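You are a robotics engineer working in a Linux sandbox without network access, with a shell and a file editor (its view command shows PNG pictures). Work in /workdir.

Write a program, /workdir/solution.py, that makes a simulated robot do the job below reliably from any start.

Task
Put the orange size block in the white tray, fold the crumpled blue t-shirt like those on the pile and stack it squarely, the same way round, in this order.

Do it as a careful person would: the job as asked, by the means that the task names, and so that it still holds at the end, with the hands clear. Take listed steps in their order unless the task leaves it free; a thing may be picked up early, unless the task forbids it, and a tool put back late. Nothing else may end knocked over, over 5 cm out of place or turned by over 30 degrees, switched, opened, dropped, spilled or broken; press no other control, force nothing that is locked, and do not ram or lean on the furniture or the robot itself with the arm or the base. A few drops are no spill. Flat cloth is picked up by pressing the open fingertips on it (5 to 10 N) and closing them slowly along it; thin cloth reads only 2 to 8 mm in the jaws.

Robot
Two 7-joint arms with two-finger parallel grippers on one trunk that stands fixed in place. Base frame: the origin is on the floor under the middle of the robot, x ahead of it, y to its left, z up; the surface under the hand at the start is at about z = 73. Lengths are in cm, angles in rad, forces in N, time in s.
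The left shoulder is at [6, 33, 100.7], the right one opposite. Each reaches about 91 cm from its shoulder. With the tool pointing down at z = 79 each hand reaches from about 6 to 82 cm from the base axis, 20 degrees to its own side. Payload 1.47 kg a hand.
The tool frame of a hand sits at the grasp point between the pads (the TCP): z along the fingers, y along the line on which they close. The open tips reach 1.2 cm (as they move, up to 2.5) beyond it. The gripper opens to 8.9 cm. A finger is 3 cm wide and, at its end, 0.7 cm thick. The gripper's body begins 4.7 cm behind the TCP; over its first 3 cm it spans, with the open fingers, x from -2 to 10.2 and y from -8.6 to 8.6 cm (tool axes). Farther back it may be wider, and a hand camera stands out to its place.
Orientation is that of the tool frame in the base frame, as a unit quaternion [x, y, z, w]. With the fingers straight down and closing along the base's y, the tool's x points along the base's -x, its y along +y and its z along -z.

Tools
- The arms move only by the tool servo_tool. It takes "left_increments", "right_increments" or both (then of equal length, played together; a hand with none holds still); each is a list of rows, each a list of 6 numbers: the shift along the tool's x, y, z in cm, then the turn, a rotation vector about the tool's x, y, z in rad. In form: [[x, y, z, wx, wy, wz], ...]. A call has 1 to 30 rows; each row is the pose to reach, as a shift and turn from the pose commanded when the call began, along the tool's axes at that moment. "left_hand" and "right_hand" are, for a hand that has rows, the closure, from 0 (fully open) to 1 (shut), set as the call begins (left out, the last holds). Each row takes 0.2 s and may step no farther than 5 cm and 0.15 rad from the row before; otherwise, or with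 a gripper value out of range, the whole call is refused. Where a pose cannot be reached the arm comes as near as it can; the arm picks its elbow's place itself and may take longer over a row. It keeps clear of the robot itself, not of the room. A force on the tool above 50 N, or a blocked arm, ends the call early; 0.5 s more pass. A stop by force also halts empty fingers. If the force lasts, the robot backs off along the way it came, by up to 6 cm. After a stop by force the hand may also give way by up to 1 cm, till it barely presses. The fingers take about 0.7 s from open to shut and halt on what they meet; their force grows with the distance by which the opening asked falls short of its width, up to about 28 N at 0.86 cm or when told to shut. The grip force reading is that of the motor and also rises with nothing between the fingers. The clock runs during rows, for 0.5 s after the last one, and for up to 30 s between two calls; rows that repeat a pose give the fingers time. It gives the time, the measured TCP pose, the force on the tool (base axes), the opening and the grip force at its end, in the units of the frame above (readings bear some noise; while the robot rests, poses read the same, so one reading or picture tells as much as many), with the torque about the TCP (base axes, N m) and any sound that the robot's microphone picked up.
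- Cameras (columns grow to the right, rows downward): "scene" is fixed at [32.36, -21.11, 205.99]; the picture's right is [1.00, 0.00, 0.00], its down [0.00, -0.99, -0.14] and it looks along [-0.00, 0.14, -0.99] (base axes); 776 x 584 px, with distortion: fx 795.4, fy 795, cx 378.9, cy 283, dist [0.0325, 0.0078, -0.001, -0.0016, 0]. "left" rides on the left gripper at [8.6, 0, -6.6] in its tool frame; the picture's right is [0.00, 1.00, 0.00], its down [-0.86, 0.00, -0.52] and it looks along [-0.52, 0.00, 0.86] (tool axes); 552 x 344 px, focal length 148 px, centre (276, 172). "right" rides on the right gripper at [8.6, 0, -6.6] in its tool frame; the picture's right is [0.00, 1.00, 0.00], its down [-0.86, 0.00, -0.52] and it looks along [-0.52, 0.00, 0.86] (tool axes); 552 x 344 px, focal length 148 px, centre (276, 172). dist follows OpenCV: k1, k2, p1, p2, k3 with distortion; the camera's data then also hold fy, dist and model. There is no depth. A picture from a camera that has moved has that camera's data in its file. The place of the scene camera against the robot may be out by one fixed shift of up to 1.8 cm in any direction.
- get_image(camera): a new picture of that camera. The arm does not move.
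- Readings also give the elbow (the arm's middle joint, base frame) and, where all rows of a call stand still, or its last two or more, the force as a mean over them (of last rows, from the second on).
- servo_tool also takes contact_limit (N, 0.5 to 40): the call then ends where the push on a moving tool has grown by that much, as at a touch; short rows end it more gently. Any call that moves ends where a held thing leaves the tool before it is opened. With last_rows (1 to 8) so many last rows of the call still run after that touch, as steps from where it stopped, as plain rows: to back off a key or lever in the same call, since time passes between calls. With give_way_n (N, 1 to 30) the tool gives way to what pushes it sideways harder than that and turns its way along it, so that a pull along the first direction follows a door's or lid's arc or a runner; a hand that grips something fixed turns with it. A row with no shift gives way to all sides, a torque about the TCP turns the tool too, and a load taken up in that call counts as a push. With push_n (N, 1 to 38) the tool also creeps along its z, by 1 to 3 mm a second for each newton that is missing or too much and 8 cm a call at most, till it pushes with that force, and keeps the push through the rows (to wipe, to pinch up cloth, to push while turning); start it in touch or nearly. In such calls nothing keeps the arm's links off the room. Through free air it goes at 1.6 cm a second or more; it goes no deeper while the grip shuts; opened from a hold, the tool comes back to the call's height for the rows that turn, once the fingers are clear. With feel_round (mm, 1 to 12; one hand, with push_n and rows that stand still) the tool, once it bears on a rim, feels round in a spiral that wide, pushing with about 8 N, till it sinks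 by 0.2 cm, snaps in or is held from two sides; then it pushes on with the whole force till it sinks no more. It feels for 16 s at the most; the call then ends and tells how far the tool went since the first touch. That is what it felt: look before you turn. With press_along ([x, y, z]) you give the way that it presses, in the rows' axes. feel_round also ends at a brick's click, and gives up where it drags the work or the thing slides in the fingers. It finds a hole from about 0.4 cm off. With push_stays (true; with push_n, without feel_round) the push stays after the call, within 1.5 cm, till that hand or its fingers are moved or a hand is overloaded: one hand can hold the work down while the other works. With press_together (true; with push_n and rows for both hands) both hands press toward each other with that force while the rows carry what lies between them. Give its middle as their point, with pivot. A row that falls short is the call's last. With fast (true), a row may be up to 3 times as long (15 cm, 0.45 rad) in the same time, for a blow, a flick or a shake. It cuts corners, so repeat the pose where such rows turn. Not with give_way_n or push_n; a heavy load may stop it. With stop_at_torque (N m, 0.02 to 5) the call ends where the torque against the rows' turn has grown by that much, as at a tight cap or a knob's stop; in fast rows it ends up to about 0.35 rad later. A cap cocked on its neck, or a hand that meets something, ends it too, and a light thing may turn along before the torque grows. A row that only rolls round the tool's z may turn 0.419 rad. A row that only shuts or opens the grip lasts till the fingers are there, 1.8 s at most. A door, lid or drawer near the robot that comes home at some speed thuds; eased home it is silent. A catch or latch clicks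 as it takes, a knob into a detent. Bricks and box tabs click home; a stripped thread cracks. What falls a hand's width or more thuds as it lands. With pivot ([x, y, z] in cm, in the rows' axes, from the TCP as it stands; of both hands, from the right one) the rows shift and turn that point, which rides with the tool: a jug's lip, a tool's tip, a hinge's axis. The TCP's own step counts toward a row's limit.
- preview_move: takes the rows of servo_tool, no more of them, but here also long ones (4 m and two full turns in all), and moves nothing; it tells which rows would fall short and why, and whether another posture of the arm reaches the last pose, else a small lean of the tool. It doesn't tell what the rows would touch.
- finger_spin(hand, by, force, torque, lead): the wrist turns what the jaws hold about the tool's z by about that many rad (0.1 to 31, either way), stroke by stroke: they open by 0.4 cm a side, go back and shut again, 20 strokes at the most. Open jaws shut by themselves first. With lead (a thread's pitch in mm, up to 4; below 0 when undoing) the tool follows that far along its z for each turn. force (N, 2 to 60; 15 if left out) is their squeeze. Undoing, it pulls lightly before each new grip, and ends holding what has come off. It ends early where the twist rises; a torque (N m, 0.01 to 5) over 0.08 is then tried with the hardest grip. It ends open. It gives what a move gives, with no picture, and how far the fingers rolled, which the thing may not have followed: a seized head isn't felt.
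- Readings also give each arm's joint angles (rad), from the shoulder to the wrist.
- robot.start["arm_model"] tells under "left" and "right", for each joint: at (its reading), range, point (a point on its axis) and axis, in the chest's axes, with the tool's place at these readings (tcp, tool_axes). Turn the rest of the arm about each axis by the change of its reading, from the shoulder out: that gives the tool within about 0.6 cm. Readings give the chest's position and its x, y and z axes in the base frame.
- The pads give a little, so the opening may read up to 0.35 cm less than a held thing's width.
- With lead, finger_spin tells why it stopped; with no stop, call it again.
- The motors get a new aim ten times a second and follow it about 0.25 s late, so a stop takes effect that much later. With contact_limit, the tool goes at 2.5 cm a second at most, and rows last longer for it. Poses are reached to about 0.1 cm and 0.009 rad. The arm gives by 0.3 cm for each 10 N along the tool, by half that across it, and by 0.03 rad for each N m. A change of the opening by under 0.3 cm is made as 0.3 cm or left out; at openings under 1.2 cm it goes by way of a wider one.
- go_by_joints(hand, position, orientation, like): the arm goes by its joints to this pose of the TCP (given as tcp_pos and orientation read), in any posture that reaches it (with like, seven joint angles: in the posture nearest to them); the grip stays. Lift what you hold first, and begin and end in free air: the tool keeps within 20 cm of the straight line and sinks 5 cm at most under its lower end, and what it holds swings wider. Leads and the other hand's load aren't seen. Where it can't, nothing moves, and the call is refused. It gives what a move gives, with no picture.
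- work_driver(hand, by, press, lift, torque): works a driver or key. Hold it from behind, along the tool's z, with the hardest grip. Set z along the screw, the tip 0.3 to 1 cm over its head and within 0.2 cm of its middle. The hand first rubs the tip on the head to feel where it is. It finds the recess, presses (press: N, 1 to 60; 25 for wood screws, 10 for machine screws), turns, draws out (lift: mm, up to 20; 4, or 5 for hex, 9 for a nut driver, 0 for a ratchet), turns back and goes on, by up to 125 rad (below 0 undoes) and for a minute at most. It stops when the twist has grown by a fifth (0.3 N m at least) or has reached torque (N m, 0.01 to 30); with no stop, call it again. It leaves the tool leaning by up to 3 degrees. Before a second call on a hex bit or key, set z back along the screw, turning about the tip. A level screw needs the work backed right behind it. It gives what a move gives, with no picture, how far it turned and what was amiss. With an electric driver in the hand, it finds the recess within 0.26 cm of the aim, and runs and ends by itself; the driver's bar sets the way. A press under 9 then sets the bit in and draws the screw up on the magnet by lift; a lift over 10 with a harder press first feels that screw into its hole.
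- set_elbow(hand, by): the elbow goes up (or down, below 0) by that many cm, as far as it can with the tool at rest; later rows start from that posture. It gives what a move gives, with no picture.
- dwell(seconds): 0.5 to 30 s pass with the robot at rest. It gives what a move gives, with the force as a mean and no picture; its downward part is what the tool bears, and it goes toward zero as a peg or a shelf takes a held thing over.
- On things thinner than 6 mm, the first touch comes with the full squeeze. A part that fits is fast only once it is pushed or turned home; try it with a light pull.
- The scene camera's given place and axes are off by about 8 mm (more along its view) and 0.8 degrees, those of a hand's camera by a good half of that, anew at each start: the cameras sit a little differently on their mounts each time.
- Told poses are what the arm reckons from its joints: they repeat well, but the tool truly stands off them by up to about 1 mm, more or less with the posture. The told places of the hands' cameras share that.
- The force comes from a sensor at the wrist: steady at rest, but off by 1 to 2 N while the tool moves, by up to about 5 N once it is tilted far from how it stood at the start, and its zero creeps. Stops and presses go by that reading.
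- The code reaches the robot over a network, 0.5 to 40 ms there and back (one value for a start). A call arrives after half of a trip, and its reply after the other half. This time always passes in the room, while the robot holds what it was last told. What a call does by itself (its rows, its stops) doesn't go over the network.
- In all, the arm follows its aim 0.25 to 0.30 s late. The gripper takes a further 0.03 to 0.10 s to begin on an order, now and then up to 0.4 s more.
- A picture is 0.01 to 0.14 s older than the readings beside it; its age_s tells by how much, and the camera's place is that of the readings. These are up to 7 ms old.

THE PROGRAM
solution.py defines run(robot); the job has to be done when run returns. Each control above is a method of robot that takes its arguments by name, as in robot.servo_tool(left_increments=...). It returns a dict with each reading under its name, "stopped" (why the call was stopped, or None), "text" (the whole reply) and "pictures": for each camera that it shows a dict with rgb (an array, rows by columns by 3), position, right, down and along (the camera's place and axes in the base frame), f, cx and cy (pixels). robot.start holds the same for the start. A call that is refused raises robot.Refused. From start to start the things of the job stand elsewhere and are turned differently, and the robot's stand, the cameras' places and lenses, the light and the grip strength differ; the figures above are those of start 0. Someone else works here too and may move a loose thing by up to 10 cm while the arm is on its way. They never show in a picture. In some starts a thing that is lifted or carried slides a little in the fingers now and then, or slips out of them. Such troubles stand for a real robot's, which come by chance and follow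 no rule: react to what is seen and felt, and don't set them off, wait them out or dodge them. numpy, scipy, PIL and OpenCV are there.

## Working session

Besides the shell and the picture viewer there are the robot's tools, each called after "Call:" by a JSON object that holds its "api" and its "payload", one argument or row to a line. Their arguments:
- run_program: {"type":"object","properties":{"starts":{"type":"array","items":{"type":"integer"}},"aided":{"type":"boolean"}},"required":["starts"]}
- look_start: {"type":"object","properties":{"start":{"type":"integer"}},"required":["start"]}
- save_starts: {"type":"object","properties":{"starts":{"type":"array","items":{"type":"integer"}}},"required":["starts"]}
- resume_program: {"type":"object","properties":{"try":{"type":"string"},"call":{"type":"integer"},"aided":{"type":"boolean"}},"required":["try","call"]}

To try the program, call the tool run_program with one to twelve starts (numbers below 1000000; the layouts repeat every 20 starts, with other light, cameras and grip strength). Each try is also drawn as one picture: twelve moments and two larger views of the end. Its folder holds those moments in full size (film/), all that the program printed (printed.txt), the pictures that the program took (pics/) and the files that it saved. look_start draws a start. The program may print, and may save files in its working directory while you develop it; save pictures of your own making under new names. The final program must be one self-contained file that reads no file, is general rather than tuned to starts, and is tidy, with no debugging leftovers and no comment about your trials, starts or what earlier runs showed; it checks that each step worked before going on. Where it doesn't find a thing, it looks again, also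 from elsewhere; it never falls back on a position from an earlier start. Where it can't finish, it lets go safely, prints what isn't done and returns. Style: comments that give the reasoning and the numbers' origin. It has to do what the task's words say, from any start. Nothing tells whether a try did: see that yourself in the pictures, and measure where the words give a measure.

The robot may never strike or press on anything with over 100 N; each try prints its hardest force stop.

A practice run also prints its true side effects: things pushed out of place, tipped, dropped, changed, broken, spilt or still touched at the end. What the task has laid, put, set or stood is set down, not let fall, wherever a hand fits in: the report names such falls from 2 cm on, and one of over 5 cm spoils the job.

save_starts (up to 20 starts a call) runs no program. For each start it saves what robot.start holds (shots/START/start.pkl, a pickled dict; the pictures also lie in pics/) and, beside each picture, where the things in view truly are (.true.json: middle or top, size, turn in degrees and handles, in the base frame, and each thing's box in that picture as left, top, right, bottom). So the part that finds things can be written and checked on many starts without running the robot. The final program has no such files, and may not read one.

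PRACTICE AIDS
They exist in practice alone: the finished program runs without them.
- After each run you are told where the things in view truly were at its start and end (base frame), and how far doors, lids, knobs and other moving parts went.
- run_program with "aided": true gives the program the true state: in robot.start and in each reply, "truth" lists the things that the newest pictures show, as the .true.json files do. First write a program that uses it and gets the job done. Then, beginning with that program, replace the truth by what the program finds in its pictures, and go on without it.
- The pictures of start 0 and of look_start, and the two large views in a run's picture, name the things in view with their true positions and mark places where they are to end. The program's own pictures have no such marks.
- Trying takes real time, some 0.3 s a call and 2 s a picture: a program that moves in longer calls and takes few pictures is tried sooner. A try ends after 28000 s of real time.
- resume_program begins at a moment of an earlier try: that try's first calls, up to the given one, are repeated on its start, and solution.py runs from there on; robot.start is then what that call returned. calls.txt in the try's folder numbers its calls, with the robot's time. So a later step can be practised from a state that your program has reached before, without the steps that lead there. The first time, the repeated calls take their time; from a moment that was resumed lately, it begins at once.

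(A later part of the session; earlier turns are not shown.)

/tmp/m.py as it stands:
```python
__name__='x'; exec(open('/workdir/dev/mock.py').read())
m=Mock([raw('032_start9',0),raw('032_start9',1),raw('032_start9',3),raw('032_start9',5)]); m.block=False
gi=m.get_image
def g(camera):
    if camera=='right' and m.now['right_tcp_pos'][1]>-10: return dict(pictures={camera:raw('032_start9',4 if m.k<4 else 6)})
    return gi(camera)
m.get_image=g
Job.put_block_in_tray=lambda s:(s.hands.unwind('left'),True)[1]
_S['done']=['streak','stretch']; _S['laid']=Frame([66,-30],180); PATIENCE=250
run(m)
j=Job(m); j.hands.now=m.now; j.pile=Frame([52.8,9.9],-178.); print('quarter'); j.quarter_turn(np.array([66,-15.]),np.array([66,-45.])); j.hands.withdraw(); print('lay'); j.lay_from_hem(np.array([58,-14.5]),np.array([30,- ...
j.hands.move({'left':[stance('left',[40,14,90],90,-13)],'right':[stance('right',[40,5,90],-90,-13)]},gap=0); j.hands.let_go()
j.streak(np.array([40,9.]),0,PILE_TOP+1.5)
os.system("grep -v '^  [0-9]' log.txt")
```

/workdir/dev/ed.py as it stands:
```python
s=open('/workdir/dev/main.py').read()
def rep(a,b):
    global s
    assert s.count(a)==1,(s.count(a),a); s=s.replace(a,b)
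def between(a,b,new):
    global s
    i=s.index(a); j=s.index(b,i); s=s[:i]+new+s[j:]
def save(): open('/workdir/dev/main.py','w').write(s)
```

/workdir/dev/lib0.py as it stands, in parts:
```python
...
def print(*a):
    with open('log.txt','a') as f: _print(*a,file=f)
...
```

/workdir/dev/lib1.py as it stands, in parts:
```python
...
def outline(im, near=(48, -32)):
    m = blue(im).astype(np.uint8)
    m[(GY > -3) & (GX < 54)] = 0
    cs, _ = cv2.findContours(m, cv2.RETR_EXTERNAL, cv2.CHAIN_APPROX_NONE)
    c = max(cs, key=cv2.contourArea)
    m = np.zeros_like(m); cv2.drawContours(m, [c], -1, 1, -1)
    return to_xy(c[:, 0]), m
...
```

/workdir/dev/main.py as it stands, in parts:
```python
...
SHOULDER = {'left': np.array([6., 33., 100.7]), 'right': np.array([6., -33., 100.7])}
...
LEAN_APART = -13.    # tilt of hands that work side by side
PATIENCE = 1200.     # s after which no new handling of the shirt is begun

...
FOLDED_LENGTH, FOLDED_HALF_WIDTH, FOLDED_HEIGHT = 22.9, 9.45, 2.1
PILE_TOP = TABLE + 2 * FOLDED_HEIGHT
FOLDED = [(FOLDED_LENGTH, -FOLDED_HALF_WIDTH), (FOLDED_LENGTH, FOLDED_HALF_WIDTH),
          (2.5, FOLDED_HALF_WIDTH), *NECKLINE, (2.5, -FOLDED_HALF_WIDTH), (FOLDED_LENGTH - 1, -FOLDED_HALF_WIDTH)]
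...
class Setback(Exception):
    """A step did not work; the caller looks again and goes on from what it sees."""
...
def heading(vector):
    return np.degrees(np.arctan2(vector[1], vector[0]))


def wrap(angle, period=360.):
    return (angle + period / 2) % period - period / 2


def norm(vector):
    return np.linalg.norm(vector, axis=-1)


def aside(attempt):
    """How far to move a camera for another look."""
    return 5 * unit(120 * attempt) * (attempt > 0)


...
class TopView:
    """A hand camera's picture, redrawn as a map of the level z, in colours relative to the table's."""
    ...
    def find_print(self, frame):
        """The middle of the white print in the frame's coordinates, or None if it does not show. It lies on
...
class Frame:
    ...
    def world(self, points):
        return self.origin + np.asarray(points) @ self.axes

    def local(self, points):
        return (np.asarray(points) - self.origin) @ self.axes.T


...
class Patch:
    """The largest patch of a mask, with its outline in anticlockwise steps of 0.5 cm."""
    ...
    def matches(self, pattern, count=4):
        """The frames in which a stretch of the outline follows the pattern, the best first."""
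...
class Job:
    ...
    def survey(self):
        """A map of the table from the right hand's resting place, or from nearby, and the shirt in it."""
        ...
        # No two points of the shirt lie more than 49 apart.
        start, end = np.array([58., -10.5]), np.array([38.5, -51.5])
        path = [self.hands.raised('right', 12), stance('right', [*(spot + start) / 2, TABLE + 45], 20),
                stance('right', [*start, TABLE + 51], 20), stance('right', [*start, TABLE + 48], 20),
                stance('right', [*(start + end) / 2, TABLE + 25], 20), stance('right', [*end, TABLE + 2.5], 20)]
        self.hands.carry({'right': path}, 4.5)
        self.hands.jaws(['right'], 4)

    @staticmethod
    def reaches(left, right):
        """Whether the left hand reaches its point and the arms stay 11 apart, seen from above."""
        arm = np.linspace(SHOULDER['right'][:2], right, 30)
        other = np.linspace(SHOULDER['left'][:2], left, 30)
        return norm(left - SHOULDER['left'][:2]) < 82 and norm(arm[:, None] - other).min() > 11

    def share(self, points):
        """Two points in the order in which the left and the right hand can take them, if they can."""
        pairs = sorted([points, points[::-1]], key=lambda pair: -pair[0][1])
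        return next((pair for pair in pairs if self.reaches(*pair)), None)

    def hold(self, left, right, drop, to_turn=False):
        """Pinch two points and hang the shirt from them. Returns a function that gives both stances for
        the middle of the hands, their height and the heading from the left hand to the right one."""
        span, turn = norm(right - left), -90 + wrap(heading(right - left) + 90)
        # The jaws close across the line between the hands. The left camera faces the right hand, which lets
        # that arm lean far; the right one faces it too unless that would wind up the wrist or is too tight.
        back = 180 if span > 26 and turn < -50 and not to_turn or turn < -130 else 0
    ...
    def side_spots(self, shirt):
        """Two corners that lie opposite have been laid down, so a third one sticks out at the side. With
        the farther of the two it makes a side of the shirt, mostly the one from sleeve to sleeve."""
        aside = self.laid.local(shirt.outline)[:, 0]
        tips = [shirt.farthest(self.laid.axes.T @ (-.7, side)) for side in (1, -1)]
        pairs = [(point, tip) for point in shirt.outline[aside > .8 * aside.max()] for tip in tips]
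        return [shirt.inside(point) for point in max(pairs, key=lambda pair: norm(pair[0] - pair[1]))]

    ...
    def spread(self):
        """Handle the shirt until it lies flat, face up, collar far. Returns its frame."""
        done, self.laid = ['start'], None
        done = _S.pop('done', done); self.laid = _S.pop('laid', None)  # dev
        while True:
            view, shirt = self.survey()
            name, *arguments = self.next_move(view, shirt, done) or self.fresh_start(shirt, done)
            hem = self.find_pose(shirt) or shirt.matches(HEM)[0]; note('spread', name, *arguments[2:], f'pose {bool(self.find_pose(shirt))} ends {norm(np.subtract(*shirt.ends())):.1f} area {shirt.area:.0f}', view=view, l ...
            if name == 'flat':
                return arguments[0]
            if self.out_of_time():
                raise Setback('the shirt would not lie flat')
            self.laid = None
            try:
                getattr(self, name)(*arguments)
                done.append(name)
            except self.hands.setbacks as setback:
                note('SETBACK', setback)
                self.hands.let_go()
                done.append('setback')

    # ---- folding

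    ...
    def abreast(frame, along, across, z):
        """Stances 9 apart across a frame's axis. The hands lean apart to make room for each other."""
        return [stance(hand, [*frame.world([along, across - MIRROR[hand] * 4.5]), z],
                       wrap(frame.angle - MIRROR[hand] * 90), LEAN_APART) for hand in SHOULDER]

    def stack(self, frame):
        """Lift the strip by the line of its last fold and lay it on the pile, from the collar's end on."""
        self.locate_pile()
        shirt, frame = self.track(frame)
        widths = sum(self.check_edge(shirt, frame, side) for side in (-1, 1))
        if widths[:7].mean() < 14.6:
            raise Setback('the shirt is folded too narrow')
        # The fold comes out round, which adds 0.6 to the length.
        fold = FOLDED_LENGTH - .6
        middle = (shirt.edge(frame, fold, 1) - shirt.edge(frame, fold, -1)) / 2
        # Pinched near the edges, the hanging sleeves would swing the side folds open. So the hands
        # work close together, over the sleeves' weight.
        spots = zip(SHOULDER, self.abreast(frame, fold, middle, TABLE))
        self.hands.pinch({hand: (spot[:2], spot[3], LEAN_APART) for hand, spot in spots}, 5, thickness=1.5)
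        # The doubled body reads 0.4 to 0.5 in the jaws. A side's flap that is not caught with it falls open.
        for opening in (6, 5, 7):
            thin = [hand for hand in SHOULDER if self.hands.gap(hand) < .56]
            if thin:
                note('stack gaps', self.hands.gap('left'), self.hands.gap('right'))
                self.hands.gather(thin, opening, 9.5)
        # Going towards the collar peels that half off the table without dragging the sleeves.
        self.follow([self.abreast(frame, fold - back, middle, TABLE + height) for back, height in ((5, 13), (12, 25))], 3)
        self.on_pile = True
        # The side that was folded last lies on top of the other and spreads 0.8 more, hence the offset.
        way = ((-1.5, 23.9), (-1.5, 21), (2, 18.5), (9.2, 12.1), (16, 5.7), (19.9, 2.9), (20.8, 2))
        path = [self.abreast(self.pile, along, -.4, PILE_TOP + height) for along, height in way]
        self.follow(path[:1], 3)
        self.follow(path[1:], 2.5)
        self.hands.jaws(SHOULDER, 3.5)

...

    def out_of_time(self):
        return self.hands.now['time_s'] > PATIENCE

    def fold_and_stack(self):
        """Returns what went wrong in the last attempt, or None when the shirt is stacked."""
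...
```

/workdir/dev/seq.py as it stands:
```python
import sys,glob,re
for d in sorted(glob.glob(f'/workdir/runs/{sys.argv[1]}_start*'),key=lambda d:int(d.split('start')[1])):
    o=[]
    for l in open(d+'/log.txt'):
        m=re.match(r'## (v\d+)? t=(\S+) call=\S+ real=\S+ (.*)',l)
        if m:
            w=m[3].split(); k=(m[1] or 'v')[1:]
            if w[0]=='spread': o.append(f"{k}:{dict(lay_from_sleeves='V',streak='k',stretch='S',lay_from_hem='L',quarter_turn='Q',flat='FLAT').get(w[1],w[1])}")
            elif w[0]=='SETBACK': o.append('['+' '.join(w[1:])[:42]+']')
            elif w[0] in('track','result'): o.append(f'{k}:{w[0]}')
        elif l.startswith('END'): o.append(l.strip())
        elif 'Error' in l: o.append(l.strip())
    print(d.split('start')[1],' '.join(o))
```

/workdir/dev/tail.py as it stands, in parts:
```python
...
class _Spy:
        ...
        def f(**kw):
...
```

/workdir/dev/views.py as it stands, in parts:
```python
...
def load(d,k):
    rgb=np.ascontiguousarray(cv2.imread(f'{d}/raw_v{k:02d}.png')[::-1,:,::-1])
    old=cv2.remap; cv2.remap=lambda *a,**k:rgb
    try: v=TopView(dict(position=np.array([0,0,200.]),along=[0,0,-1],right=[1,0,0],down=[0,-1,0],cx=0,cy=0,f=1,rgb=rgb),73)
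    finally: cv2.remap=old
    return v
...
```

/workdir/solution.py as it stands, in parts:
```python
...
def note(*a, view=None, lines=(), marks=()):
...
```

```bash
cd /workdir; for d in runs/038_start1*; do echo == $d $(cat $d/printed.txt); grep "^##" $d/log.txt | grep -E "SETBACK|result|stack gaps" | cut -c1-170; done; cat dev/stk.py; cat dev/views.py
```

```text
== runs/038_start100
##  t=84 call=44 real=655 SETBACK the right hand holds no cloth
##  t=295 call=124 real=2453 stack gaps 0.48 0.80
## v15 t=326 call=141 real=2762 result 0.43 24.09 -10.23 8.52 0.75 [11.3, -0.9]
== runs/038_start101
## v11 t=244 call=107 real=1990 result 1.05 23.65 -9.47 9.50 0.61 [11.9, -0.6]
== runs/038_start102
## v14 t=314 call=130 real=2767 result 0.24 23.94 -9.99 9.54 0.65 [10.8, -0.5]
== runs/038_start103
## v16 t=365 call=146 real=3043 result 0.66 23.71 -10.53 9.79 1.00 [11.6, -0.6]
== runs/038_start104
##  t=221 call=93 real=1685 stack gaps 0.78 0.41
## v11 t=253 call=109 real=2086 result 0.54 22.76 -9.88 8.57 0.74 [11.3, -0.7]
== runs/038_start105
## v11 t=236 call=102 real=1888 result 0.98 23.23 -9.90 8.90 0.53 [11.9, -0.1]
== runs/038_start106
##  t=301 call=118 real=2631 SETBACK the left arm fell short
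## v24 t=566 call=220 real=4929 result 1.09 23.74 -9.81 8.75 0.59 [11.8, -0.6]
== runs/038_start107
## v11 t=245 call=104 real=1978 result 0.83 23.79 -10.71 10.55 1.52 [11.7, -1.1]
##  t=245 call=104 real=1978 SETBACK the shirt does not lie squarely on the pile
## v28 t=648 call=261 real=5477 result 0.26 23.48 -10.93 8.74 1.07 [11.3, -0.8]
== runs/038_start108
## v11 t=237 call=103 real=1960 result 1.26 24.40 -10.92 9.76 0.96 [12.8, -0.6]
== runs/038_start109
##  t=248 call=100 real=1966 stack gaps 0.74 0.51
##  t=254 call=103 real=2047 stack gaps 0.74 0.47
##  t=258 call=105 real=2098 stack gaps 0.74 0.51
## v12 t=289 call=122 real=2372 result 0.91 24.22 -9.32 9.89 0.66 [12.4, 0.1]
== runs/038_start110
## v12 t=258 call=110 real=2148 result 0.20 23.94 -10.25 9.63 1.03 [10.9, -1.0]
== runs/038_start111
## v14 t=308 call=131 real=2733 result 0.84 24.26 -9.15 9.93 1.06 [11.4, -0.4]
import sys,glob,re,ast,numpy as np
for d in sorted(sum([glob.glob(f'/workdir/runs/{a}_start*') for a in sys.argv[1:]],[])):
    L=open(d+'/log.txt').read().split('\n')
    for i,l in enumerate(L):
        if ' result ' in l and l.startswith('##'):
            j=max(k for k in range(i) if ' track ' in L[k])
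            tr=lambda k:ast.literal_eval(L[k].split('truth ')[1]) if 'truth' in L[k] else None
            a,b=tr(j-1),tr(i-1)
            g=[re.findall(r'g=(\S+)',x) for x in L[j:i] if 'push_n' in x][-1]
            F=[re.findall(r'F=\[\S+ \S+ (\S+)\]',x) for x in L[j:i] if 'push_n' in x][-2]
            e=[np.array(ast.literal_eval(x[x.index('['):])) for x in L[j:j+3] if ' edge ' in x]
            r=l.split('result ')[1].split()
            s=f"{d.split('/')[-1]:13} g={g} F={F} strip L {e[0][[1,6,11]]} R {e[1][[1,6,11]]} res {r[2]} {r[3]}"
            if a and b:
                s+=f" before {[round(c[1]-a['neck'][1],1) for c in a['own_corners']]} after {[round(c[1]-b['neck'][1],1) for c in b['own_corners']]} z {[c[2] for c in b['own_corners'][:2]]}"
            print(s)
import glob,re,cv2,numpy as np,sys
sys.path.insert(0,'/workdir/dev')
src=open('/workdir/dev/main.py').read()
M={'note':lambda *a,**k:None,'_S':{}}
exec(src,M)
globals().update({k:v for k,v in M.items() if not k.startswith('__')})
def load(d,k):
    rgb=np.ascontiguousarray(cv2.imread(f'{d}/raw_v{k:02d}.png')[::-1,:,::-1])
    old=cv2.remap; cv2.remap=lambda *a,**k:rgb
    try: v=TopView(dict(position=np.array([0,0,200.]),along=[0,0,-1],right=[1,0,0],down=[0,-1,0],cx=0,cy=0,f=1,rgb=rgb),73)
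    finally: cv2.remap=old
    return v
def seq(d):
    o=[]
    for m in re.finditer(r'## v(\d+) t=\S+ call=\S+ real=\S+ (.*)',open(d+'/log.txt').read()):
        o.append((int(m[1]),m[2].split()))
    return o
def all_spread(pat):
    for d in sorted(glob.glob(f'/workdir/runs/{pat}')):
        try: s=seq(d)
        except FileNotFoundError: continue
        prev='start'; py=-2
        for k,w in s:
            if w[0]=='pile':
                try: py=float(w[2].strip('[],'))-12
                except: pass
            if w[0]=='spread':
                yield d,k,prev,w[1],py
                prev=w[1]
def patch(d,k,py):
    v=load(d,k); return v,Patch(v.cloth&~((v.X<55)&(v.Y>py)),'shirt',60)
def tile(v,txt,lines=(),marks=(),sc=1.0):
    im=cv2.resize(np.ascontiguousarray(v.rgb[...,::-1]),None,fx=2,fy=2,interpolation=cv2.INTER_CUBIC)
    for l,c in zip(lines,[(0,0,255),(0,255,255),(0,255,0),(255,255,0)]*3):
        cv2.polylines(im,[np.round(TopView.cell(l)*2+.5).astype(np.int32)],False,c,2,cv2.LINE_AA)
    for m in marks: cv2.circle(im,tuple(np.round(TopView.cell(m)*2+.5).astype(int).tolist()),6,(255,0,255),-1)
    im=np.ascontiguousarray(im[::-1][290:790,70:520]); im=cv2.resize(im,(int(450*sc),int(500*sc)),interpolation=cv2.INTER_AREA)
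    for i,t in enumerate(txt.split('\n')): cv2.putText(im,t,(2,11+11*i),0,.38,(0,0,0),1)
    return im
def sheet(r,cols,f='/workdir/dev/a.png'):
    r=list(r)
    while len(r)%cols: r.append(r[0]*0)
    cv2.imwrite(f,np.vstack([np.hstack(r[i:i+cols]) for i in range(0,len(r),cols)]))
```

View /workdir/runs/038_start100/film.png

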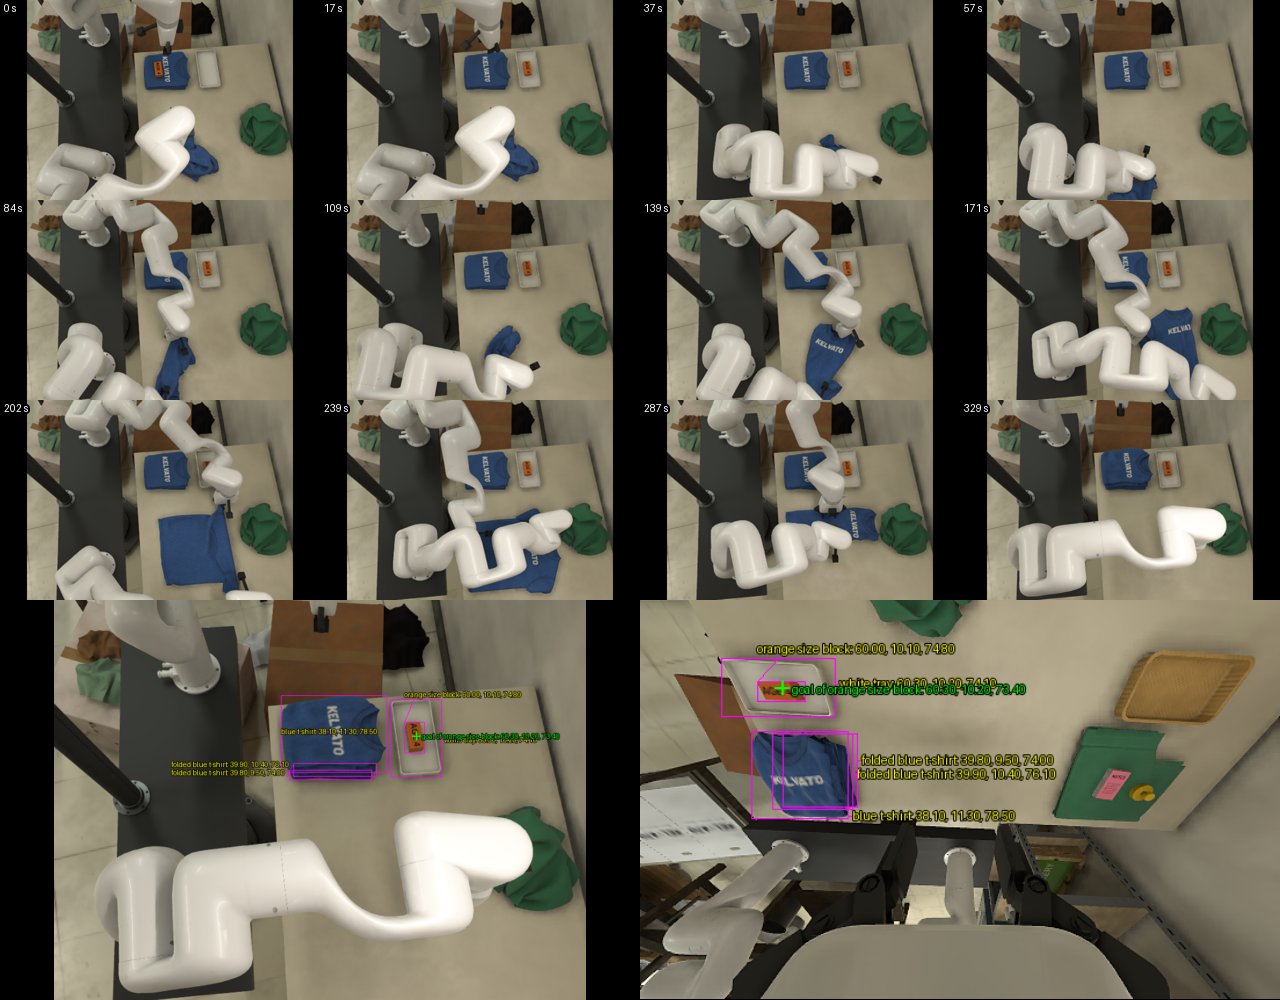

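```bash
cd /workdir; ls runs/038_start100 runs/038_start100/film runs/038_start100/pics | head -120; cat dev/zoom.py
```

```text
runs/038_start100:
calls.txt
film
film.png
log.txt
pics
printed.txt
raw_v00.png
raw_v01.png
raw_v02.png
raw_v03.png
raw_v04.png
raw_v05.png
raw_v06.png
raw_v07.png
raw_v08.png
raw_v09.png
raw_v10.png
raw_v11.png
raw_v12.png
raw_v13.png
raw_v14.png
raw_v15.png
solution.py
v00.png
v01.png
v02.png
v03.png
v04.png
v05.png
v06.png
v07.png
v08.png
v09.png
v10.png
v11.png
v12.png
v13.png
v14.png
v15.png

runs/038_start100/film:
00_0s.png
01_17s.png
02_37s.png
03_57s.png
04_84s.png
05_109s.png
06_139s.png
07_171s.png
08_202s.png
09_239s.png
10_287s.png
11_329s.png

runs/038_start100/pics:
000_left.json
000_left.png
000_right.json
000_right.png
000_scene.json
000_scene.png
001_left.json
001_left.png
003_left.json
003_left.png
009_left.json
009_left.png
017_left.json
017_left.png
022_right.json
022_right.png
023_right.json
023_right.png
026_right.json
026_right.png
038_right.json
038_right.png
050_right.json
050_right.png
062_right.json
062_right.png
073_right.json
073_right.png
084_right.json
084_right.png
095_right.json
095_right.png
106_right.json
106_right.png
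117_right.json
117_right.png
127_right.json
127_right.png
128_right.json
128_right.png
137_right.json
137_right.png
146_right.json
146_right.png
147_right.json
147_right.png
149_right.json
149_right.png
172_right.json
172_right.png
173_right.json
173_right.png
import sys,glob,cv2,numpy as np,re
# zoom.py cols scale run/start:tags ... : enlarged crops of the raw top views with 5 cm ticks
cols,sc=int(sys.argv[1]),float(sys.argv[2]); r=[]
for a in sys.argv[3:]:
    d,tags=a.split(':'); d=glob.glob(f'/workdir/runs/{d.replace("/","_start")}')[0]
    L={m[0]:m[1] for m in re.findall(r'## (v\d+) t=\S+ call=\S+ real=\S+ (.*)',open(d+'/log.txt').read())}
    for t in tags.split(','):
        for k in (range(int(t.split('-')[0]),int(t.split('-')[1])+1) if '-' in t else [int(t)]):
            im=cv2.imread(f'{d}/raw_v{k:02d}.png')
            if im is None: continue
            w=L.get(f'v{k:02d}','').split()
            x0,y1,n=(20,28,160) if w and w[0] in('pile','result') else (22,-1,216)
            c0=int((x0-10)*4); r0=440-int((y1+75)*4); im=im[r0:r0+n,c0:c0+n]; S=int(400*sc); im=cv2.resize(im,(S,S),interpolation=cv2.INTER_CUBIC)
            im=np.clip((im/255.)**.75*255,0,255).astype(np.uint8); q=S/n*4
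            for x in range(25,80,5):
                for y in range(-60,30,5): cv2.circle(im,(int((x-x0)*q),int((y1-y)*q)),1+(x%10==0 and y%10==0),(0,0,255),-1)
            cv2.putText(im,f'{a.split(":")[0]}:{k} '+' '.join(w[1:2] if w and w[0]=='spread' else w[:1]),(2,11),0,.42,(0,0,0),1); r.append(im)
while len(r)%cols: r.append(r[0]*0)
cv2.imwrite('/workdir/dev/a.png',np.vstack([np.hstack(r[i:i+cols]) for i in range(0,len(r),cols)]))
```

```bash
cd /workdir; cat runs/038_start100/pics/173_right.json; cat > dev/fin.py <<'EOF'
# fin.py run : last picture of the pile in each try, from above, with the pile's outline (+2.5 cm) as measured before stacking
import sys,glob,json,cv2,numpy as np
src=open('/workdir/dev/main.py').read(); M={'note':lambda *a,**k:None,'_S':{}}; exec(src,M)
globals().update({k:v for k,v in M.items() if not k.startswith('__')})
def pic(f):
    j=json.load(open(f[:-4]+'.json')); j=j.get('camera',j) if isinstance(j.get('camera'),dict) else j
    j['rgb']=np.ascontiguousarray(cv2.imread(f)[...,::-1]); j['position']=np.array(j['position']); return j
r=[]
for d in sorted(sum([glob.glob(f'/workdir/runs/{a}*') for a in sys.argv[1:]],[])):
    P=[pic(f) for f in sorted(glob.glob(d+'/pics/*_right.png'))[1:]]
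    P=[p for p in P if p['position'][1]>-8]
    v=TopView(P[0],PILE_TOP-1); pa=Patch(v.cloth&(v.Y>-18),'pile',300)
    fr=[f for f in pa.matches(FOLDED) if abs(f.angle)>135 and f.misfit<1.2][0]
    p=P[-1]; v=TopView(p,PILE_TOP+1.5); pa=Patch(v.cloth&(v.Y>-18),'pile',300); al,ac=fr.local(pa.outline).T
    side=fr.local(pa.points)[:,1]; tip=max((s*ac).max()-np.percentile(s*side,96)-.75 for s in(-1,1))
    ch=TopView(p,PILE_TOP+3).find_print(fr)
    print(d.split('/')[-1],f'along {al.min():.1f}..{al.max():.1f} (len {np.ptp(al):.1f}) across {ac.min():.1f}..{ac.max():.1f} (w {np.ptp(ac):.1f}) tip {tip:.1f} print',None if ch is None else ch.round(1))
    k=10; V,U=np.meshgrid(np.arange(-15.5,15.5,1/k),np.arange(-4.5,27.5,1/k))
    W=fr.world(np.stack([U,V],-1)); ray=np.concatenate([W,np.full(U.shape+(1,),PILE_TOP+1.5)],-1)-p['position']; z=ray@p['along']
    im=cv2.remap(p['rgb'],(p['cx']+p['f']*(ray@p['right'])/z-.5).astype(np.float32),(p['cy']+p['f']*(ray@p['down'])/z-.5).astype(np.float32),cv2.INTER_CUBIC)[...,::-1]
    im=np.ascontiguousarray(np.clip((im/np.percentile(im,97))**.8*235,0,255).astype(np.uint8))
    px=lambda q:np.round((np.array(q)[:,::-1]+[15.5,4.5])*k).astype(np.int32)
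    cv2.polylines(im,[px(FOLDED)],True,(0,255,255),1,cv2.LINE_AA); h=FOLDED_HALF_WIDTH+2.5
    cv2.polylines(im,[px([(-2.5,-h),(-2.5,h),(25.4,h),(25.4,-h)])],True,(0,0,255),1)
    cv2.putText(im,d.split('/')[-1],(2,12),0,.45,(0,0,0),1); r.append(im)
while len(r)%4: r.append(r[0]*0)
cv2.imwrite('/workdir/dev/a.png',np.vstack([np.hstack(r[i:i+4]) for i in range(0,len(r),4)]))
EOF
python3 dev/fin.py 038
```

```text
{"position": [43.32, 10.66, 115.95], "right": [0.0007, -1.0, 0.005], "down": [-0.8572, 0.002, 0.5149], "along": [-0.5149, -0.0046, -0.8572], "f": 148.0, "cx": 276.0, "cy": 172.0, "age_s": 0.026}038_start100 along 0.6..24.3 (len 23.7) across -10.5..8.2 (w 18.8) tip 0.7 print [11.5 -0.9]
038_start101 along 1.1..23.7 (len 22.6) across -9.5..9.4 (w 19.0) tip 0.6 print [11.9 -0.6]
038_start102 along 0.3..24.0 (len 23.7) across -10.1..9.4 (w 19.5) tip 0.6 print [10.8 -0.6]
038_start103 along 0.9..23.8 (len 23.0) across -10.7..9.5 (w 20.2) tip 1.0 print [11.6 -0.7]
038_start104 along 0.4..22.7 (len 22.3) across -10.0..8.3 (w 18.4) tip 0.7 print [11.2 -0.9]
038_start105 along 1.0..23.3 (len 22.3) across -9.8..8.9 (w 18.7) tip 0.4 print [11.9 -0.2]
038_start106 along 1.1..23.7 (len 22.7) across -9.9..8.6 (w 18.5) tip 0.6 print [11.8 -0.6]
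038_start107 along 0.2..23.4 (len 23.2) across -11.1..8.6 (w 19.7) tip 1.1 print [11.2 -0.8]
038_start108 along 1.3..24.4 (len 23.1) across -11.0..9.8 (w 20.7) tip 1.0 print [12.8 -0.6]
038_start109 along 0.9..24.2 (len 23.3) across -9.2..10.0 (w 19.2) tip 0.7 print [12.4  0. ]
038_start110 along -0.0..23.9 (len 23.9) across -10.4..9.5 (w 19.9) tip 1.0 print [10.9 -1. ]
038_start111 along 0.9..24.1 (len 23.2) across -9.3..9.8 (w 19.1) tip 1.0 print [11.4 -0.5]
```

View /workdir/dev/a.png

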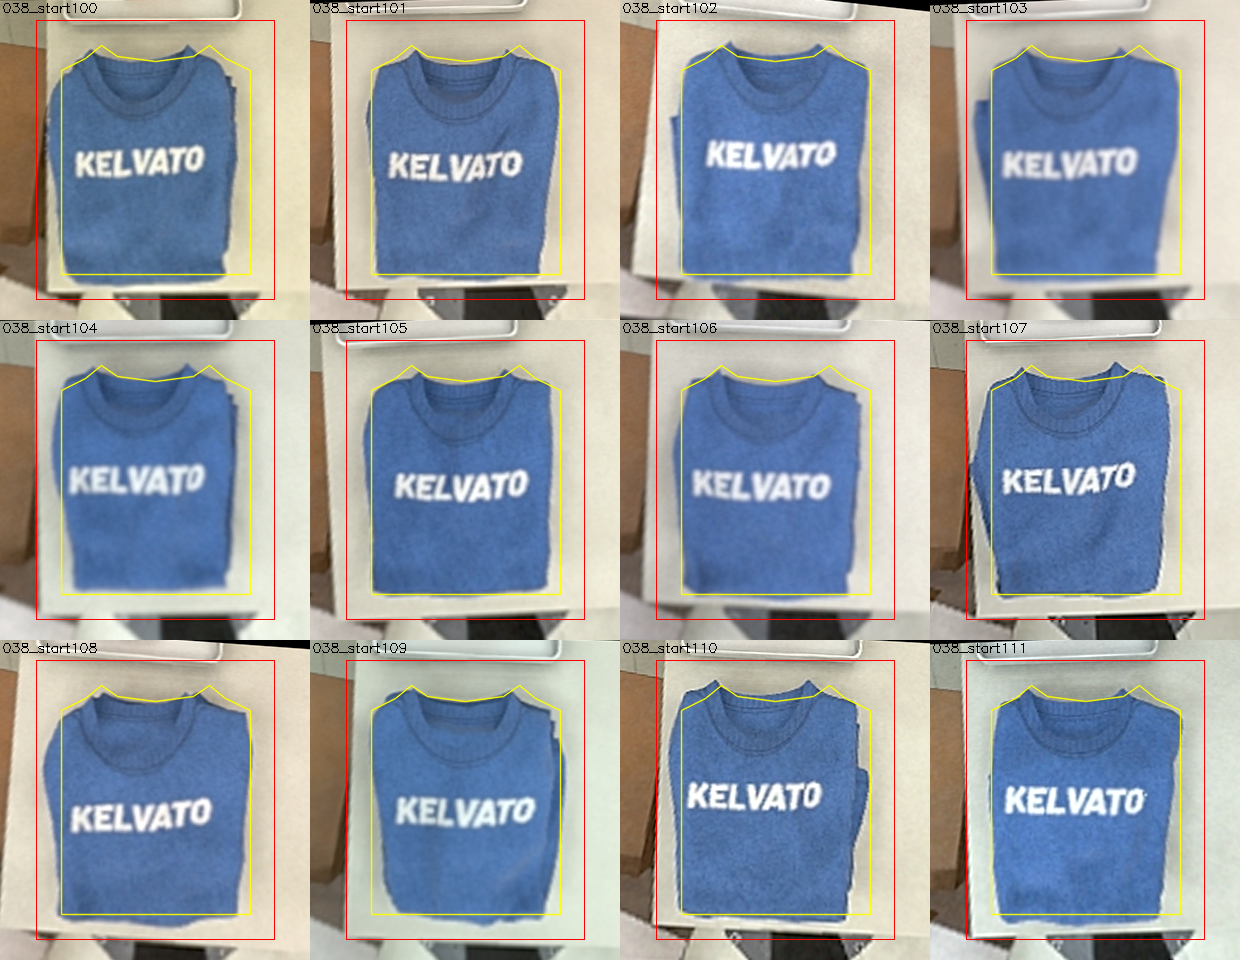

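```bash
cd /workdir; python3 dev/seq.py 038; grep -B4 -A6 "fell short" runs/038_start106/log.txt | cut -c1-420; grep "^##" runs/038_start107/log.txt | cut -c1-150 | sed -n 8,22p
```

```text
100 01:k 02:k 03:S [the right hand holds no cloth] 04:k 05:k 06:S 07:S 08:S 09:L 10:FLAT 11:track 12:track 14:track 15:result END t=330 real=2766
101 01:k 02:k 03:S 04:S 05:L 06:FLAT 07:track 08:track 10:track 11:result END t=247 real=1993
102 01:k 02:k 03:S 04:S 05:S 06:L 07:V 08:L 09:FLAT 10:track 11:track 13:track 14:result END t=317 real=2771
103 01:k 02:k 03:S 04:S 05:S 06:V 07:Q 08:L 09:V 10:L 11:FLAT 12:track 13:track 15:track 16:result END t=368 real=3047
104 01:k 02:k 03:S 04:V 05:L 06:FLAT 07:track 08:track 10:track 11:result END t=257 real=2090
105 01:k 02:k 03:S 04:V 05:L 06:FLAT 07:track 08:track 10:track 11:result END t=238 real=1891
106 01:k 02:k 03:S 04:S 05:S 06:k 07:k 08:S 09:S 10:S 11:L [the left arm fell short] 12:k 13:S 14:S 15:L 16:V 17:Q 18:L 19:FLAT 20:track 21:track 23:track 24:result END t=570 real=4932
107 01:k 02:k 03:S 04:V 05:L 06:FLAT 07:track 08:track 10:track 11:result [the shirt does not lie squarely on the pil] 12:k 13:S 14:S 15:S 16:k 17:S 18:V 19:Q 20:L 21:V 22:L 23:FLAT 24:track 25:track 27:track 28:result END t=651 real=5481
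108 01:k 02:k 03:S 04:S 05:L 06:FLAT 07:track 08:track 10:track 11:result END t=240 real=1964
109 01:k 02:S 03:L 04:V 05:Q 06:L 07:FLAT 08:track 09:track 11:track 12:result END t=292 real=2378
110 01:k 02:k 03:S 04:L 05:V 06:L 07:FLAT 08:track 09:track 11:track 12:result END t=260 real=2151
111 01:k 02:k 03:S 04:S 05:S 06:k 07:S 08:L 09:FLAT 10:track 11:track 13:track 14:result END t=311 real=2737
  115 289.8 servo n=15 L [43.32, -16.49, 121.66] F=[0.1, -0.2, 0.3] g=0.27 j=[0.7, 0.3, 0.3, 1.1, -0.1, 1.4, -0.6] R [44.29, -36.73, 121.52] F=[0.1, 0.3, -1.0] g=0.35 j=[0.1, -0.2, -0.1, 1.5, -0.0, 1.8, -1.6]  
  116 295.8 servo n=27 L [27.64, -19.97, 77.17] F=[-5.9, 17.3, 11.6] g=0.24 j=[1.0, 0.6, 0.2, 1.9, -0.2, 0.6, -0.3] R [27.75, -40.27, 76.52] F=[6.2, -17.1, -12.1] g=0.35 j=[-0.1, -0.3, -0.3, 3.1, -0.2, 0.4, -1.7]  
  117 296.9 servo n=1 L [27.59, -19.98, 77.17] F=[-5.9, 17.6, 11.6] g=3.97 j=[1.0, 0.6, 0.2, 1.9, -0.2, 0.6, -0.3] R [27.76, -40.27, 76.49] F=[6.3, -17.3, -11.8] g=3.97 j=[-0.1, -0.3, -0.3, 3.1, -0.2, 0.4, -1.7]  
  118 301.1 servo n=14 L [37.51, 26.01, 106.07] F=[-0.1, -0.1, 0.8] g=3.97 j=[0.4, -0.5, -0.1, 2.2, -0.1, 1.4, 0.2] R [51.24, -29.7, 113.37] F=[0.2, 0.2, -1.0] g=3.97 j=[-0.2, -0.1, 0.3, 1.6, 0.0, 1.6, -0.0]  
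##  t=301 call=118 real=2631 SETBACK the left arm fell short
  119 301.8 servo n=1 L [37.51, 26.01, 106.07] F=[-0.3, 0.0, 0.8] g=3.97 j=[0.4, -0.5, -0.1, 2.2, -0.1, 1.4, 0.2] R [51.23, -29.71, 113.38] F=[0.2, 0.3, -0.5] g=3.97 j=[-0.2, -0.1, 0.3, 1.6, 0.0, 1.6, -0.0]  
  120 302.9 servo n=2 L [38.0, 28.04, 103.52] F=[0.1, -0.4, 0.5] g=3.97 j=[0.4, -0.5, -0.2, 2.3, -0.1, 1.3, 0.1]  
  121 303.7 go_by n=0 L [38.05, 27.97, 103.54] F=[0.0, -0.4, 0.5] g=3.97 j=[0.5, -0.6, -0.2, 2.3, -0.1, 1.3, 0.1]  
  122 304.7 go_by n=0 R [51.94, -31.02, 113.04] F=[0.1, 0.7, -0.9] g=3.97 j=[-0.2, -0.0, 0.2, 1.6, 0.0, 1.6, -0.0]  
## v12 t=305 call=123 real=2637 spread streak pose False ends 45.5 area 897
  124 308.7 servo n=11 R [27.38, -40.78, 76.64] F=[0.1, 0.2, -0.6] g=3.97 j=[-0.2, -0.3, -0.2, 3.1, -0.1, 0.4, -1.0]  
##  t=150 call=65 real=1105 flat? 0.44 0.58 0.14 0.28 [69.0, -30.5] -178.70 -179.95 19.85 -19.34
## v06 t=150 call=65 real=1105 spread flat pose True ends 48.8 area 1348
## v07 t=150 call=66 real=1106 track [69.3, -30.5] -179.98 0.57
## v08 t=176 call=74 real=1352 track [70.2, -17.5] 178.59 0.50
##  t=176 call=74 real=1352 edge -1 [7.2, 7.8, 7.8, 7.2, 6.9, 6.8, 6.7, 6.7, 6.6, 6.5, 6.7, 6.6]
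## v09 t=204 call=83 real=1549 pile [51.6, 8.8] 178.20 0.75 [12.0, -0.1]
## v10 t=207 call=85 real=1556 track [70.0, -19.4] 176.87 0.54
##  t=207 call=85 real=1556 edge -1 [7.6, 7.6, 7.7, 7.7, 7.6, 7.5, 7.5, 7.4, 7.5, 7.5, 7.4, 7.6]
##  t=207 call=85 real=1556 edge 1 [8.4, 8.4, 8.3, 8.3, 8.2, 8.2, 8.1, 8.1, 8.2, 8.3, 8.4, 8.4]
## v11 t=245 call=104 real=1978 result 0.83 23.79 -10.71 10.55 1.52 [11.7, -1.1]
##  t=245 call=104 real=1978 SETBACK the shirt does not lie squarely on the pile
## v12 t=277 call=125 real=2230 spread streak pose False ends 27.7 area 345
## v13 t=302 call=134 real=2445 spread stretch pose False ends 44.8 area 501
## v14 t=326 call=143 real=2665 spread stretch pose False ends 44.2 area 526
## v15 t=354 call=152 real=3039 spread stretch pose False ends 45.6 area 502
```

```bash
cd /workdir; python3 dev/zoom.py 7 0.46 038/106:1-21 038/107:8-14
```

```text
(no output)
```

View /workdir/dev/a.png

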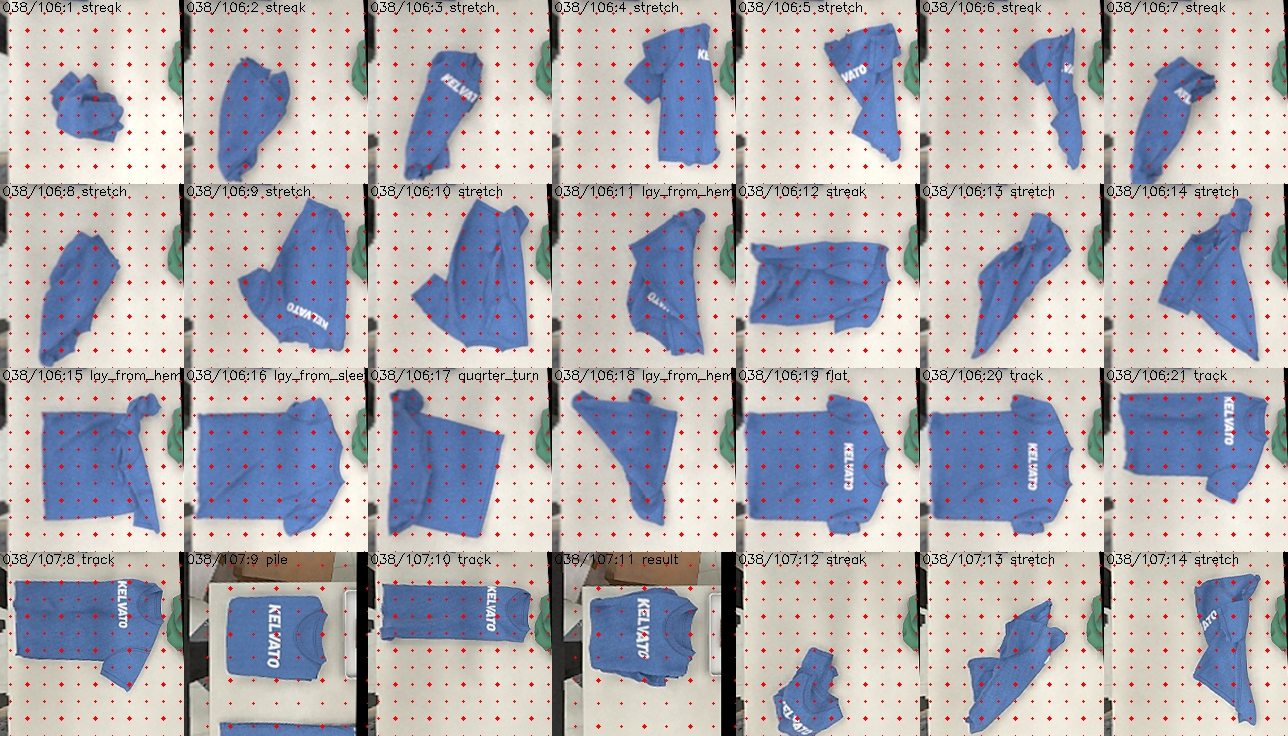

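```bash
cd /workdir; grep -A8 "## v11" runs/038_start106/log.txt | cut -c1-330; cat > /tmp/f.py <<'EOF'
import glob,re,ast,numpy as np,sys
# calls that end with a notable force outside pushes
for d in sorted(sum([glob.glob(f'/workdir/runs/{a}_start*') for a in sys.argv[1:]],[])):
    last=''
    for l in open(d+'/log.txt'):
        if l.startswith('## v'): last=' '.join(l.split()[1:2]+l.split()[5:7])
        if not re.match(r'  \d',l) : continue
        F=[np.array(ast.literal_eval(x)) for x in re.findall(r'F=(\[[^\]]*\])',l)]
        P=[np.array(ast.literal_eval(x)) for x in re.findall(r'[LR] (\[[^\]]*\])',l)]
        m=max([np.linalg.norm(f) for f in F]+[0])
        if m>(16 if 'push_n' in l else 11): print(d.split('/')[-1],last,l.split()[0],'push' if 'push_n' in l else '',[f.tolist() for f in F],[p.round().tolist() for p in P])
EOF
python3 /tmp/f.py 036 037 038
```

```text
## v11 t=273 call=110 real=2401 spread lay_from_hem pose False ends 43.2 area 675
  111 277.4 servo n=14 L [63.26, -10.28, 76.4] F=[0.0, -0.5, 1.0] g=3.51 j=[0.6, 1.1, 0.1, 1.0, -0.0, 1.0, -0.3] R [46.42, -20.21, 76.22] F=[0.5, -0.1, -1.0] g=3.48 j=[0.1, 0.3, 0.2, 2.4, -0.1, 0.5, -0.2]  
  112 278.6 servo n=3 push_n L [63.3, -10.29, 76.04] F=[-0.6, 0.3, 4.1] g=3.51 j=[0.6, 1.1, 0.1, 1.0, -0.0, 0.9, -0.3] R [46.56, -20.25, 75.61] F=[-1.3, -0.5, 6.4] g=3.51 j=[0.1, 0.3, 0.2, 2.4, -0.1, 0.5, -0.1]  
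  113 279.7 servo n=3 push_n L [63.37, -10.37, 76.02] F=[-1.1, 0.9, 5.7] g=3.51 j=[0.6, 1.1, 0.1, 1.0, -0.0, 0.9, -0.3] R [46.57, -20.25, 75.6] F=[-1.5, -1.1, 6.6] g=3.51 j=[0.1, 0.3, 0.2, 2.4, -0.1, 0.5, -0.1]  
  114 285.5 servo n=2 push_n L [63.33, -10.49, 76.01] F=[0.1, -1.0, 6.6] g=0.27 j=[0.6, 1.1, 0.1, 1.0, -0.0, 1.0, -0.3] R [46.63, -20.27, 75.68] F=[0.1, -0.4, 6.3] g=0.41 j=[0.1, 0.3, 0.2, 2.4, -0.1, 0.5, -0.1]  
  115 289.8 servo n=15 L [43.32, -16.49, 121.66] F=[0.1, -0.2, 0.3] g=0.27 j=[0.7, 0.3, 0.3, 1.1, -0.1, 1.4, -0.6] R [44.29, -36.73, 121.52] F=[0.1, 0.3, -1.0] g=0.35 j=[0.1, -0.2, -0.1, 1.5, -0.0, 1.8, -1.6]  
  116 295.8 servo n=27 L [27.64, -19.97, 77.17] F=[-5.9, 17.3, 11.6] g=0.24 j=[1.0, 0.6, 0.2, 1.9, -0.2, 0.6, -0.3] R [27.75, -40.27, 76.52] F=[6.2, -17.1, -12.1] g=0.35 j=[-0.1, -0.3, -0.3, 3.1, -0.2, 0.4, -1.7]  
  117 296.9 servo n=1 L [27.59, -19.98, 77.17] F=[-5.9, 17.6, 11.6] g=3.97 j=[1.0, 0.6, 0.2, 1.9, -0.2, 0.6, -0.3] R [27.76, -40.27, 76.49] F=[6.3, -17.3, -11.8] g=3.97 j=[-0.1, -0.3, -0.3, 3.1, -0.2, 0.4, -1.7]  
  118 301.1 servo n=14 L [37.51, 26.01, 106.07] F=[-0.1, -0.1, 0.8] g=3.97 j=[0.4, -0.5, -0.1, 2.2, -0.1, 1.4, 0.2] R [51.24, -29.7, 113.37] F=[0.2, 0.2, -1.0] g=3.97 j=[-0.2, -0.1, 0.3, 1.6, 0.0, 1.6, -0.0]  
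038_start106 v11 spread lay_from_hem 116  [[-5.9, 17.3, 11.6], [6.2, -17.1, -12.1]] [[28.0, -20.0, 77.0], [28.0, -40.0, 77.0]]
038_start106 v11 spread lay_from_hem 117  [[-5.9, 17.6, 11.6], [6.3, -17.3, -11.8]] [[28.0, -20.0, 77.0], [28.0, -40.0, 76.0]]
```

```bash
cd /workdir/dev; cp main.py main_v7.py; cat > /tmp/e.py <<'EOF'
exec(open('/workdir/dev/ed.py').read())
between("    @staticmethod\n    def reaches(left, right):", "    def share(self", '''    @staticmethod
    def reaches(left, right):
        """Whether the left hand reaches its point and the arms stay 11 apart, seen from above."""
        # On a line this slanted the cameras have to face each other, and each stands out by over 10.
        if wrap(heading(right - left) + 90) < -40 and norm(right - left) < 25:
            return False
        arm = np.linspace(SHOULDER['right'][:2], right, 30)
        other = np.linspace(SHOULDER['left'][:2], left, 30)
        return norm(left - SHOULDER['left'][:2]) < 82 and norm(arm[:, None] - other).min() > 11

''')
rep('''        aside = self.laid.local(shirt.outline)[:, 0]
''','''        out = self.laid.local(shirt.outline)[:, 0]
''')
rep("shirt.outline[aside > .8 * aside.max()]","shirt.outline[out >= out.max() - .2 * abs(out.max())]")
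rep('''        # The side that was folded last lies on top of the other and spreads 0.8 more, hence the offset.
        way = ((-1.5, 23.9), (-1.5, 21), (2, 18.5), (9.2, 12.1), (16, 5.7), (19.9, 2.9), (20.8, 2))
        path = [self.abreast(self.pile, along, -.4, PILE_TOP + height) for along, height in way]
''','''        # The hanging ends touch down at the pile's collar; from there the hands sink about as fast as they go on.
        way = ((-1.7, 23.9), (-1.7, 21), (1.8, 18.5), (9, 12.1), (15.8, 5.7), (19.7, 2.9), (20.6, 2))
        path = [self.abreast(self.pile, along, 0, PILE_TOP + height) for along, height in way]
''')
rep("PATIENCE = 1200.     # s after which no new handling of the shirt is begun","PATIENCE = 1200.     # s after which no new attempt at the shirt is begun; one takes about 300")
rep('''        while True:
            view, shirt = self.survey()
''','''        for _ in range(30):
            view, shirt = self.survey()
''')
rep('''            if self.out_of_time():
                raise Setback('the shirt would not lie flat')
''','')
rep('''                done.append('setback')
''','''                done.append('setback')
        raise Setback('the shirt would not lie flat')
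''')
rep('''    def out_of_time(self):
        return self.hands.now['time_s'] > PATIENCE

''','')
rep("if self.out_of_time():","if self.hands.now['time_s'] > PATIENCE:")
save()
EOF
python3 /tmp/e.py; python3 /tmp/m.py 2>&1 | tail -8
cat > final.py <<'EOF'
import re
L=[l for l in open('/workdir/dev/main.py').read().split('\n') if not l.lstrip().startswith('note(') and not l.endswith('# dev')]
s='\n'.join(L)
s=re.sub(r'except (\S+) as setback:\n(?!(?:.*\n){0,3}.*return setback)',r'except \1:\n',s)
open('/workdir/solution.py','w').write(s)
EOF
python3 final.py; python3 -m py_compile ../solution.py; python3 -m pyflakes ../solution.py 2>&1 | head; grep -n "setback\b" ../solution.py; grep -n "note\|_S\b" ../solution.py; awk 'length>125{print FNR": "length}' ../solution.py; wc ../solution.py
```

```text
##  t=73 call=43 real=4 edge 1 [7.4, 7.4, 7.4, 7.1, 7.0, 7.2, 7.2, 7.2, 7.2, 7.1, 7.1, 7.1]
##  t=82 call=49 real=5 stack gaps 0.30 0.30
##  t=88 call=54 real=5 stack gaps 0.30 0.30
##  t=93 call=59 real=5 stack gaps 0.30 0.30
## v07 t=121 call=78 real=6 result 0.75 23.80 -8.66 9.54 0.73 [11.5, -0.2]
END t=123 real=7
quarter
lay
python3.13: No module named pyflakes
740:        if done[-2:] == ['setback'] * 2 or stretches > 4 or len(done) > 12 and 'streak' not in done[-12:]:
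764:        if done[-3:] == ['streak'] * 3 or done[-2:] == ['setback'] * 2:
767:        return 'streak', shirt.inside(tip, 7 if done[-1] == 'setback' else 3), heading(tip - shirt.inside(tip, 9))
783:                done.append('setback')
920:            except self.hands.setbacks as setback:
923:                    return setback
930:        setback = self.fold_and_stack()
931:        return setback and f'the shirt is not neatly stacked: {setback}'
625:    # Each of the next moves notes where the hands let go, headed the way in which the hem is to be expected.
833: 126
837: 133
  937  6261 49841 ../solution.py
```

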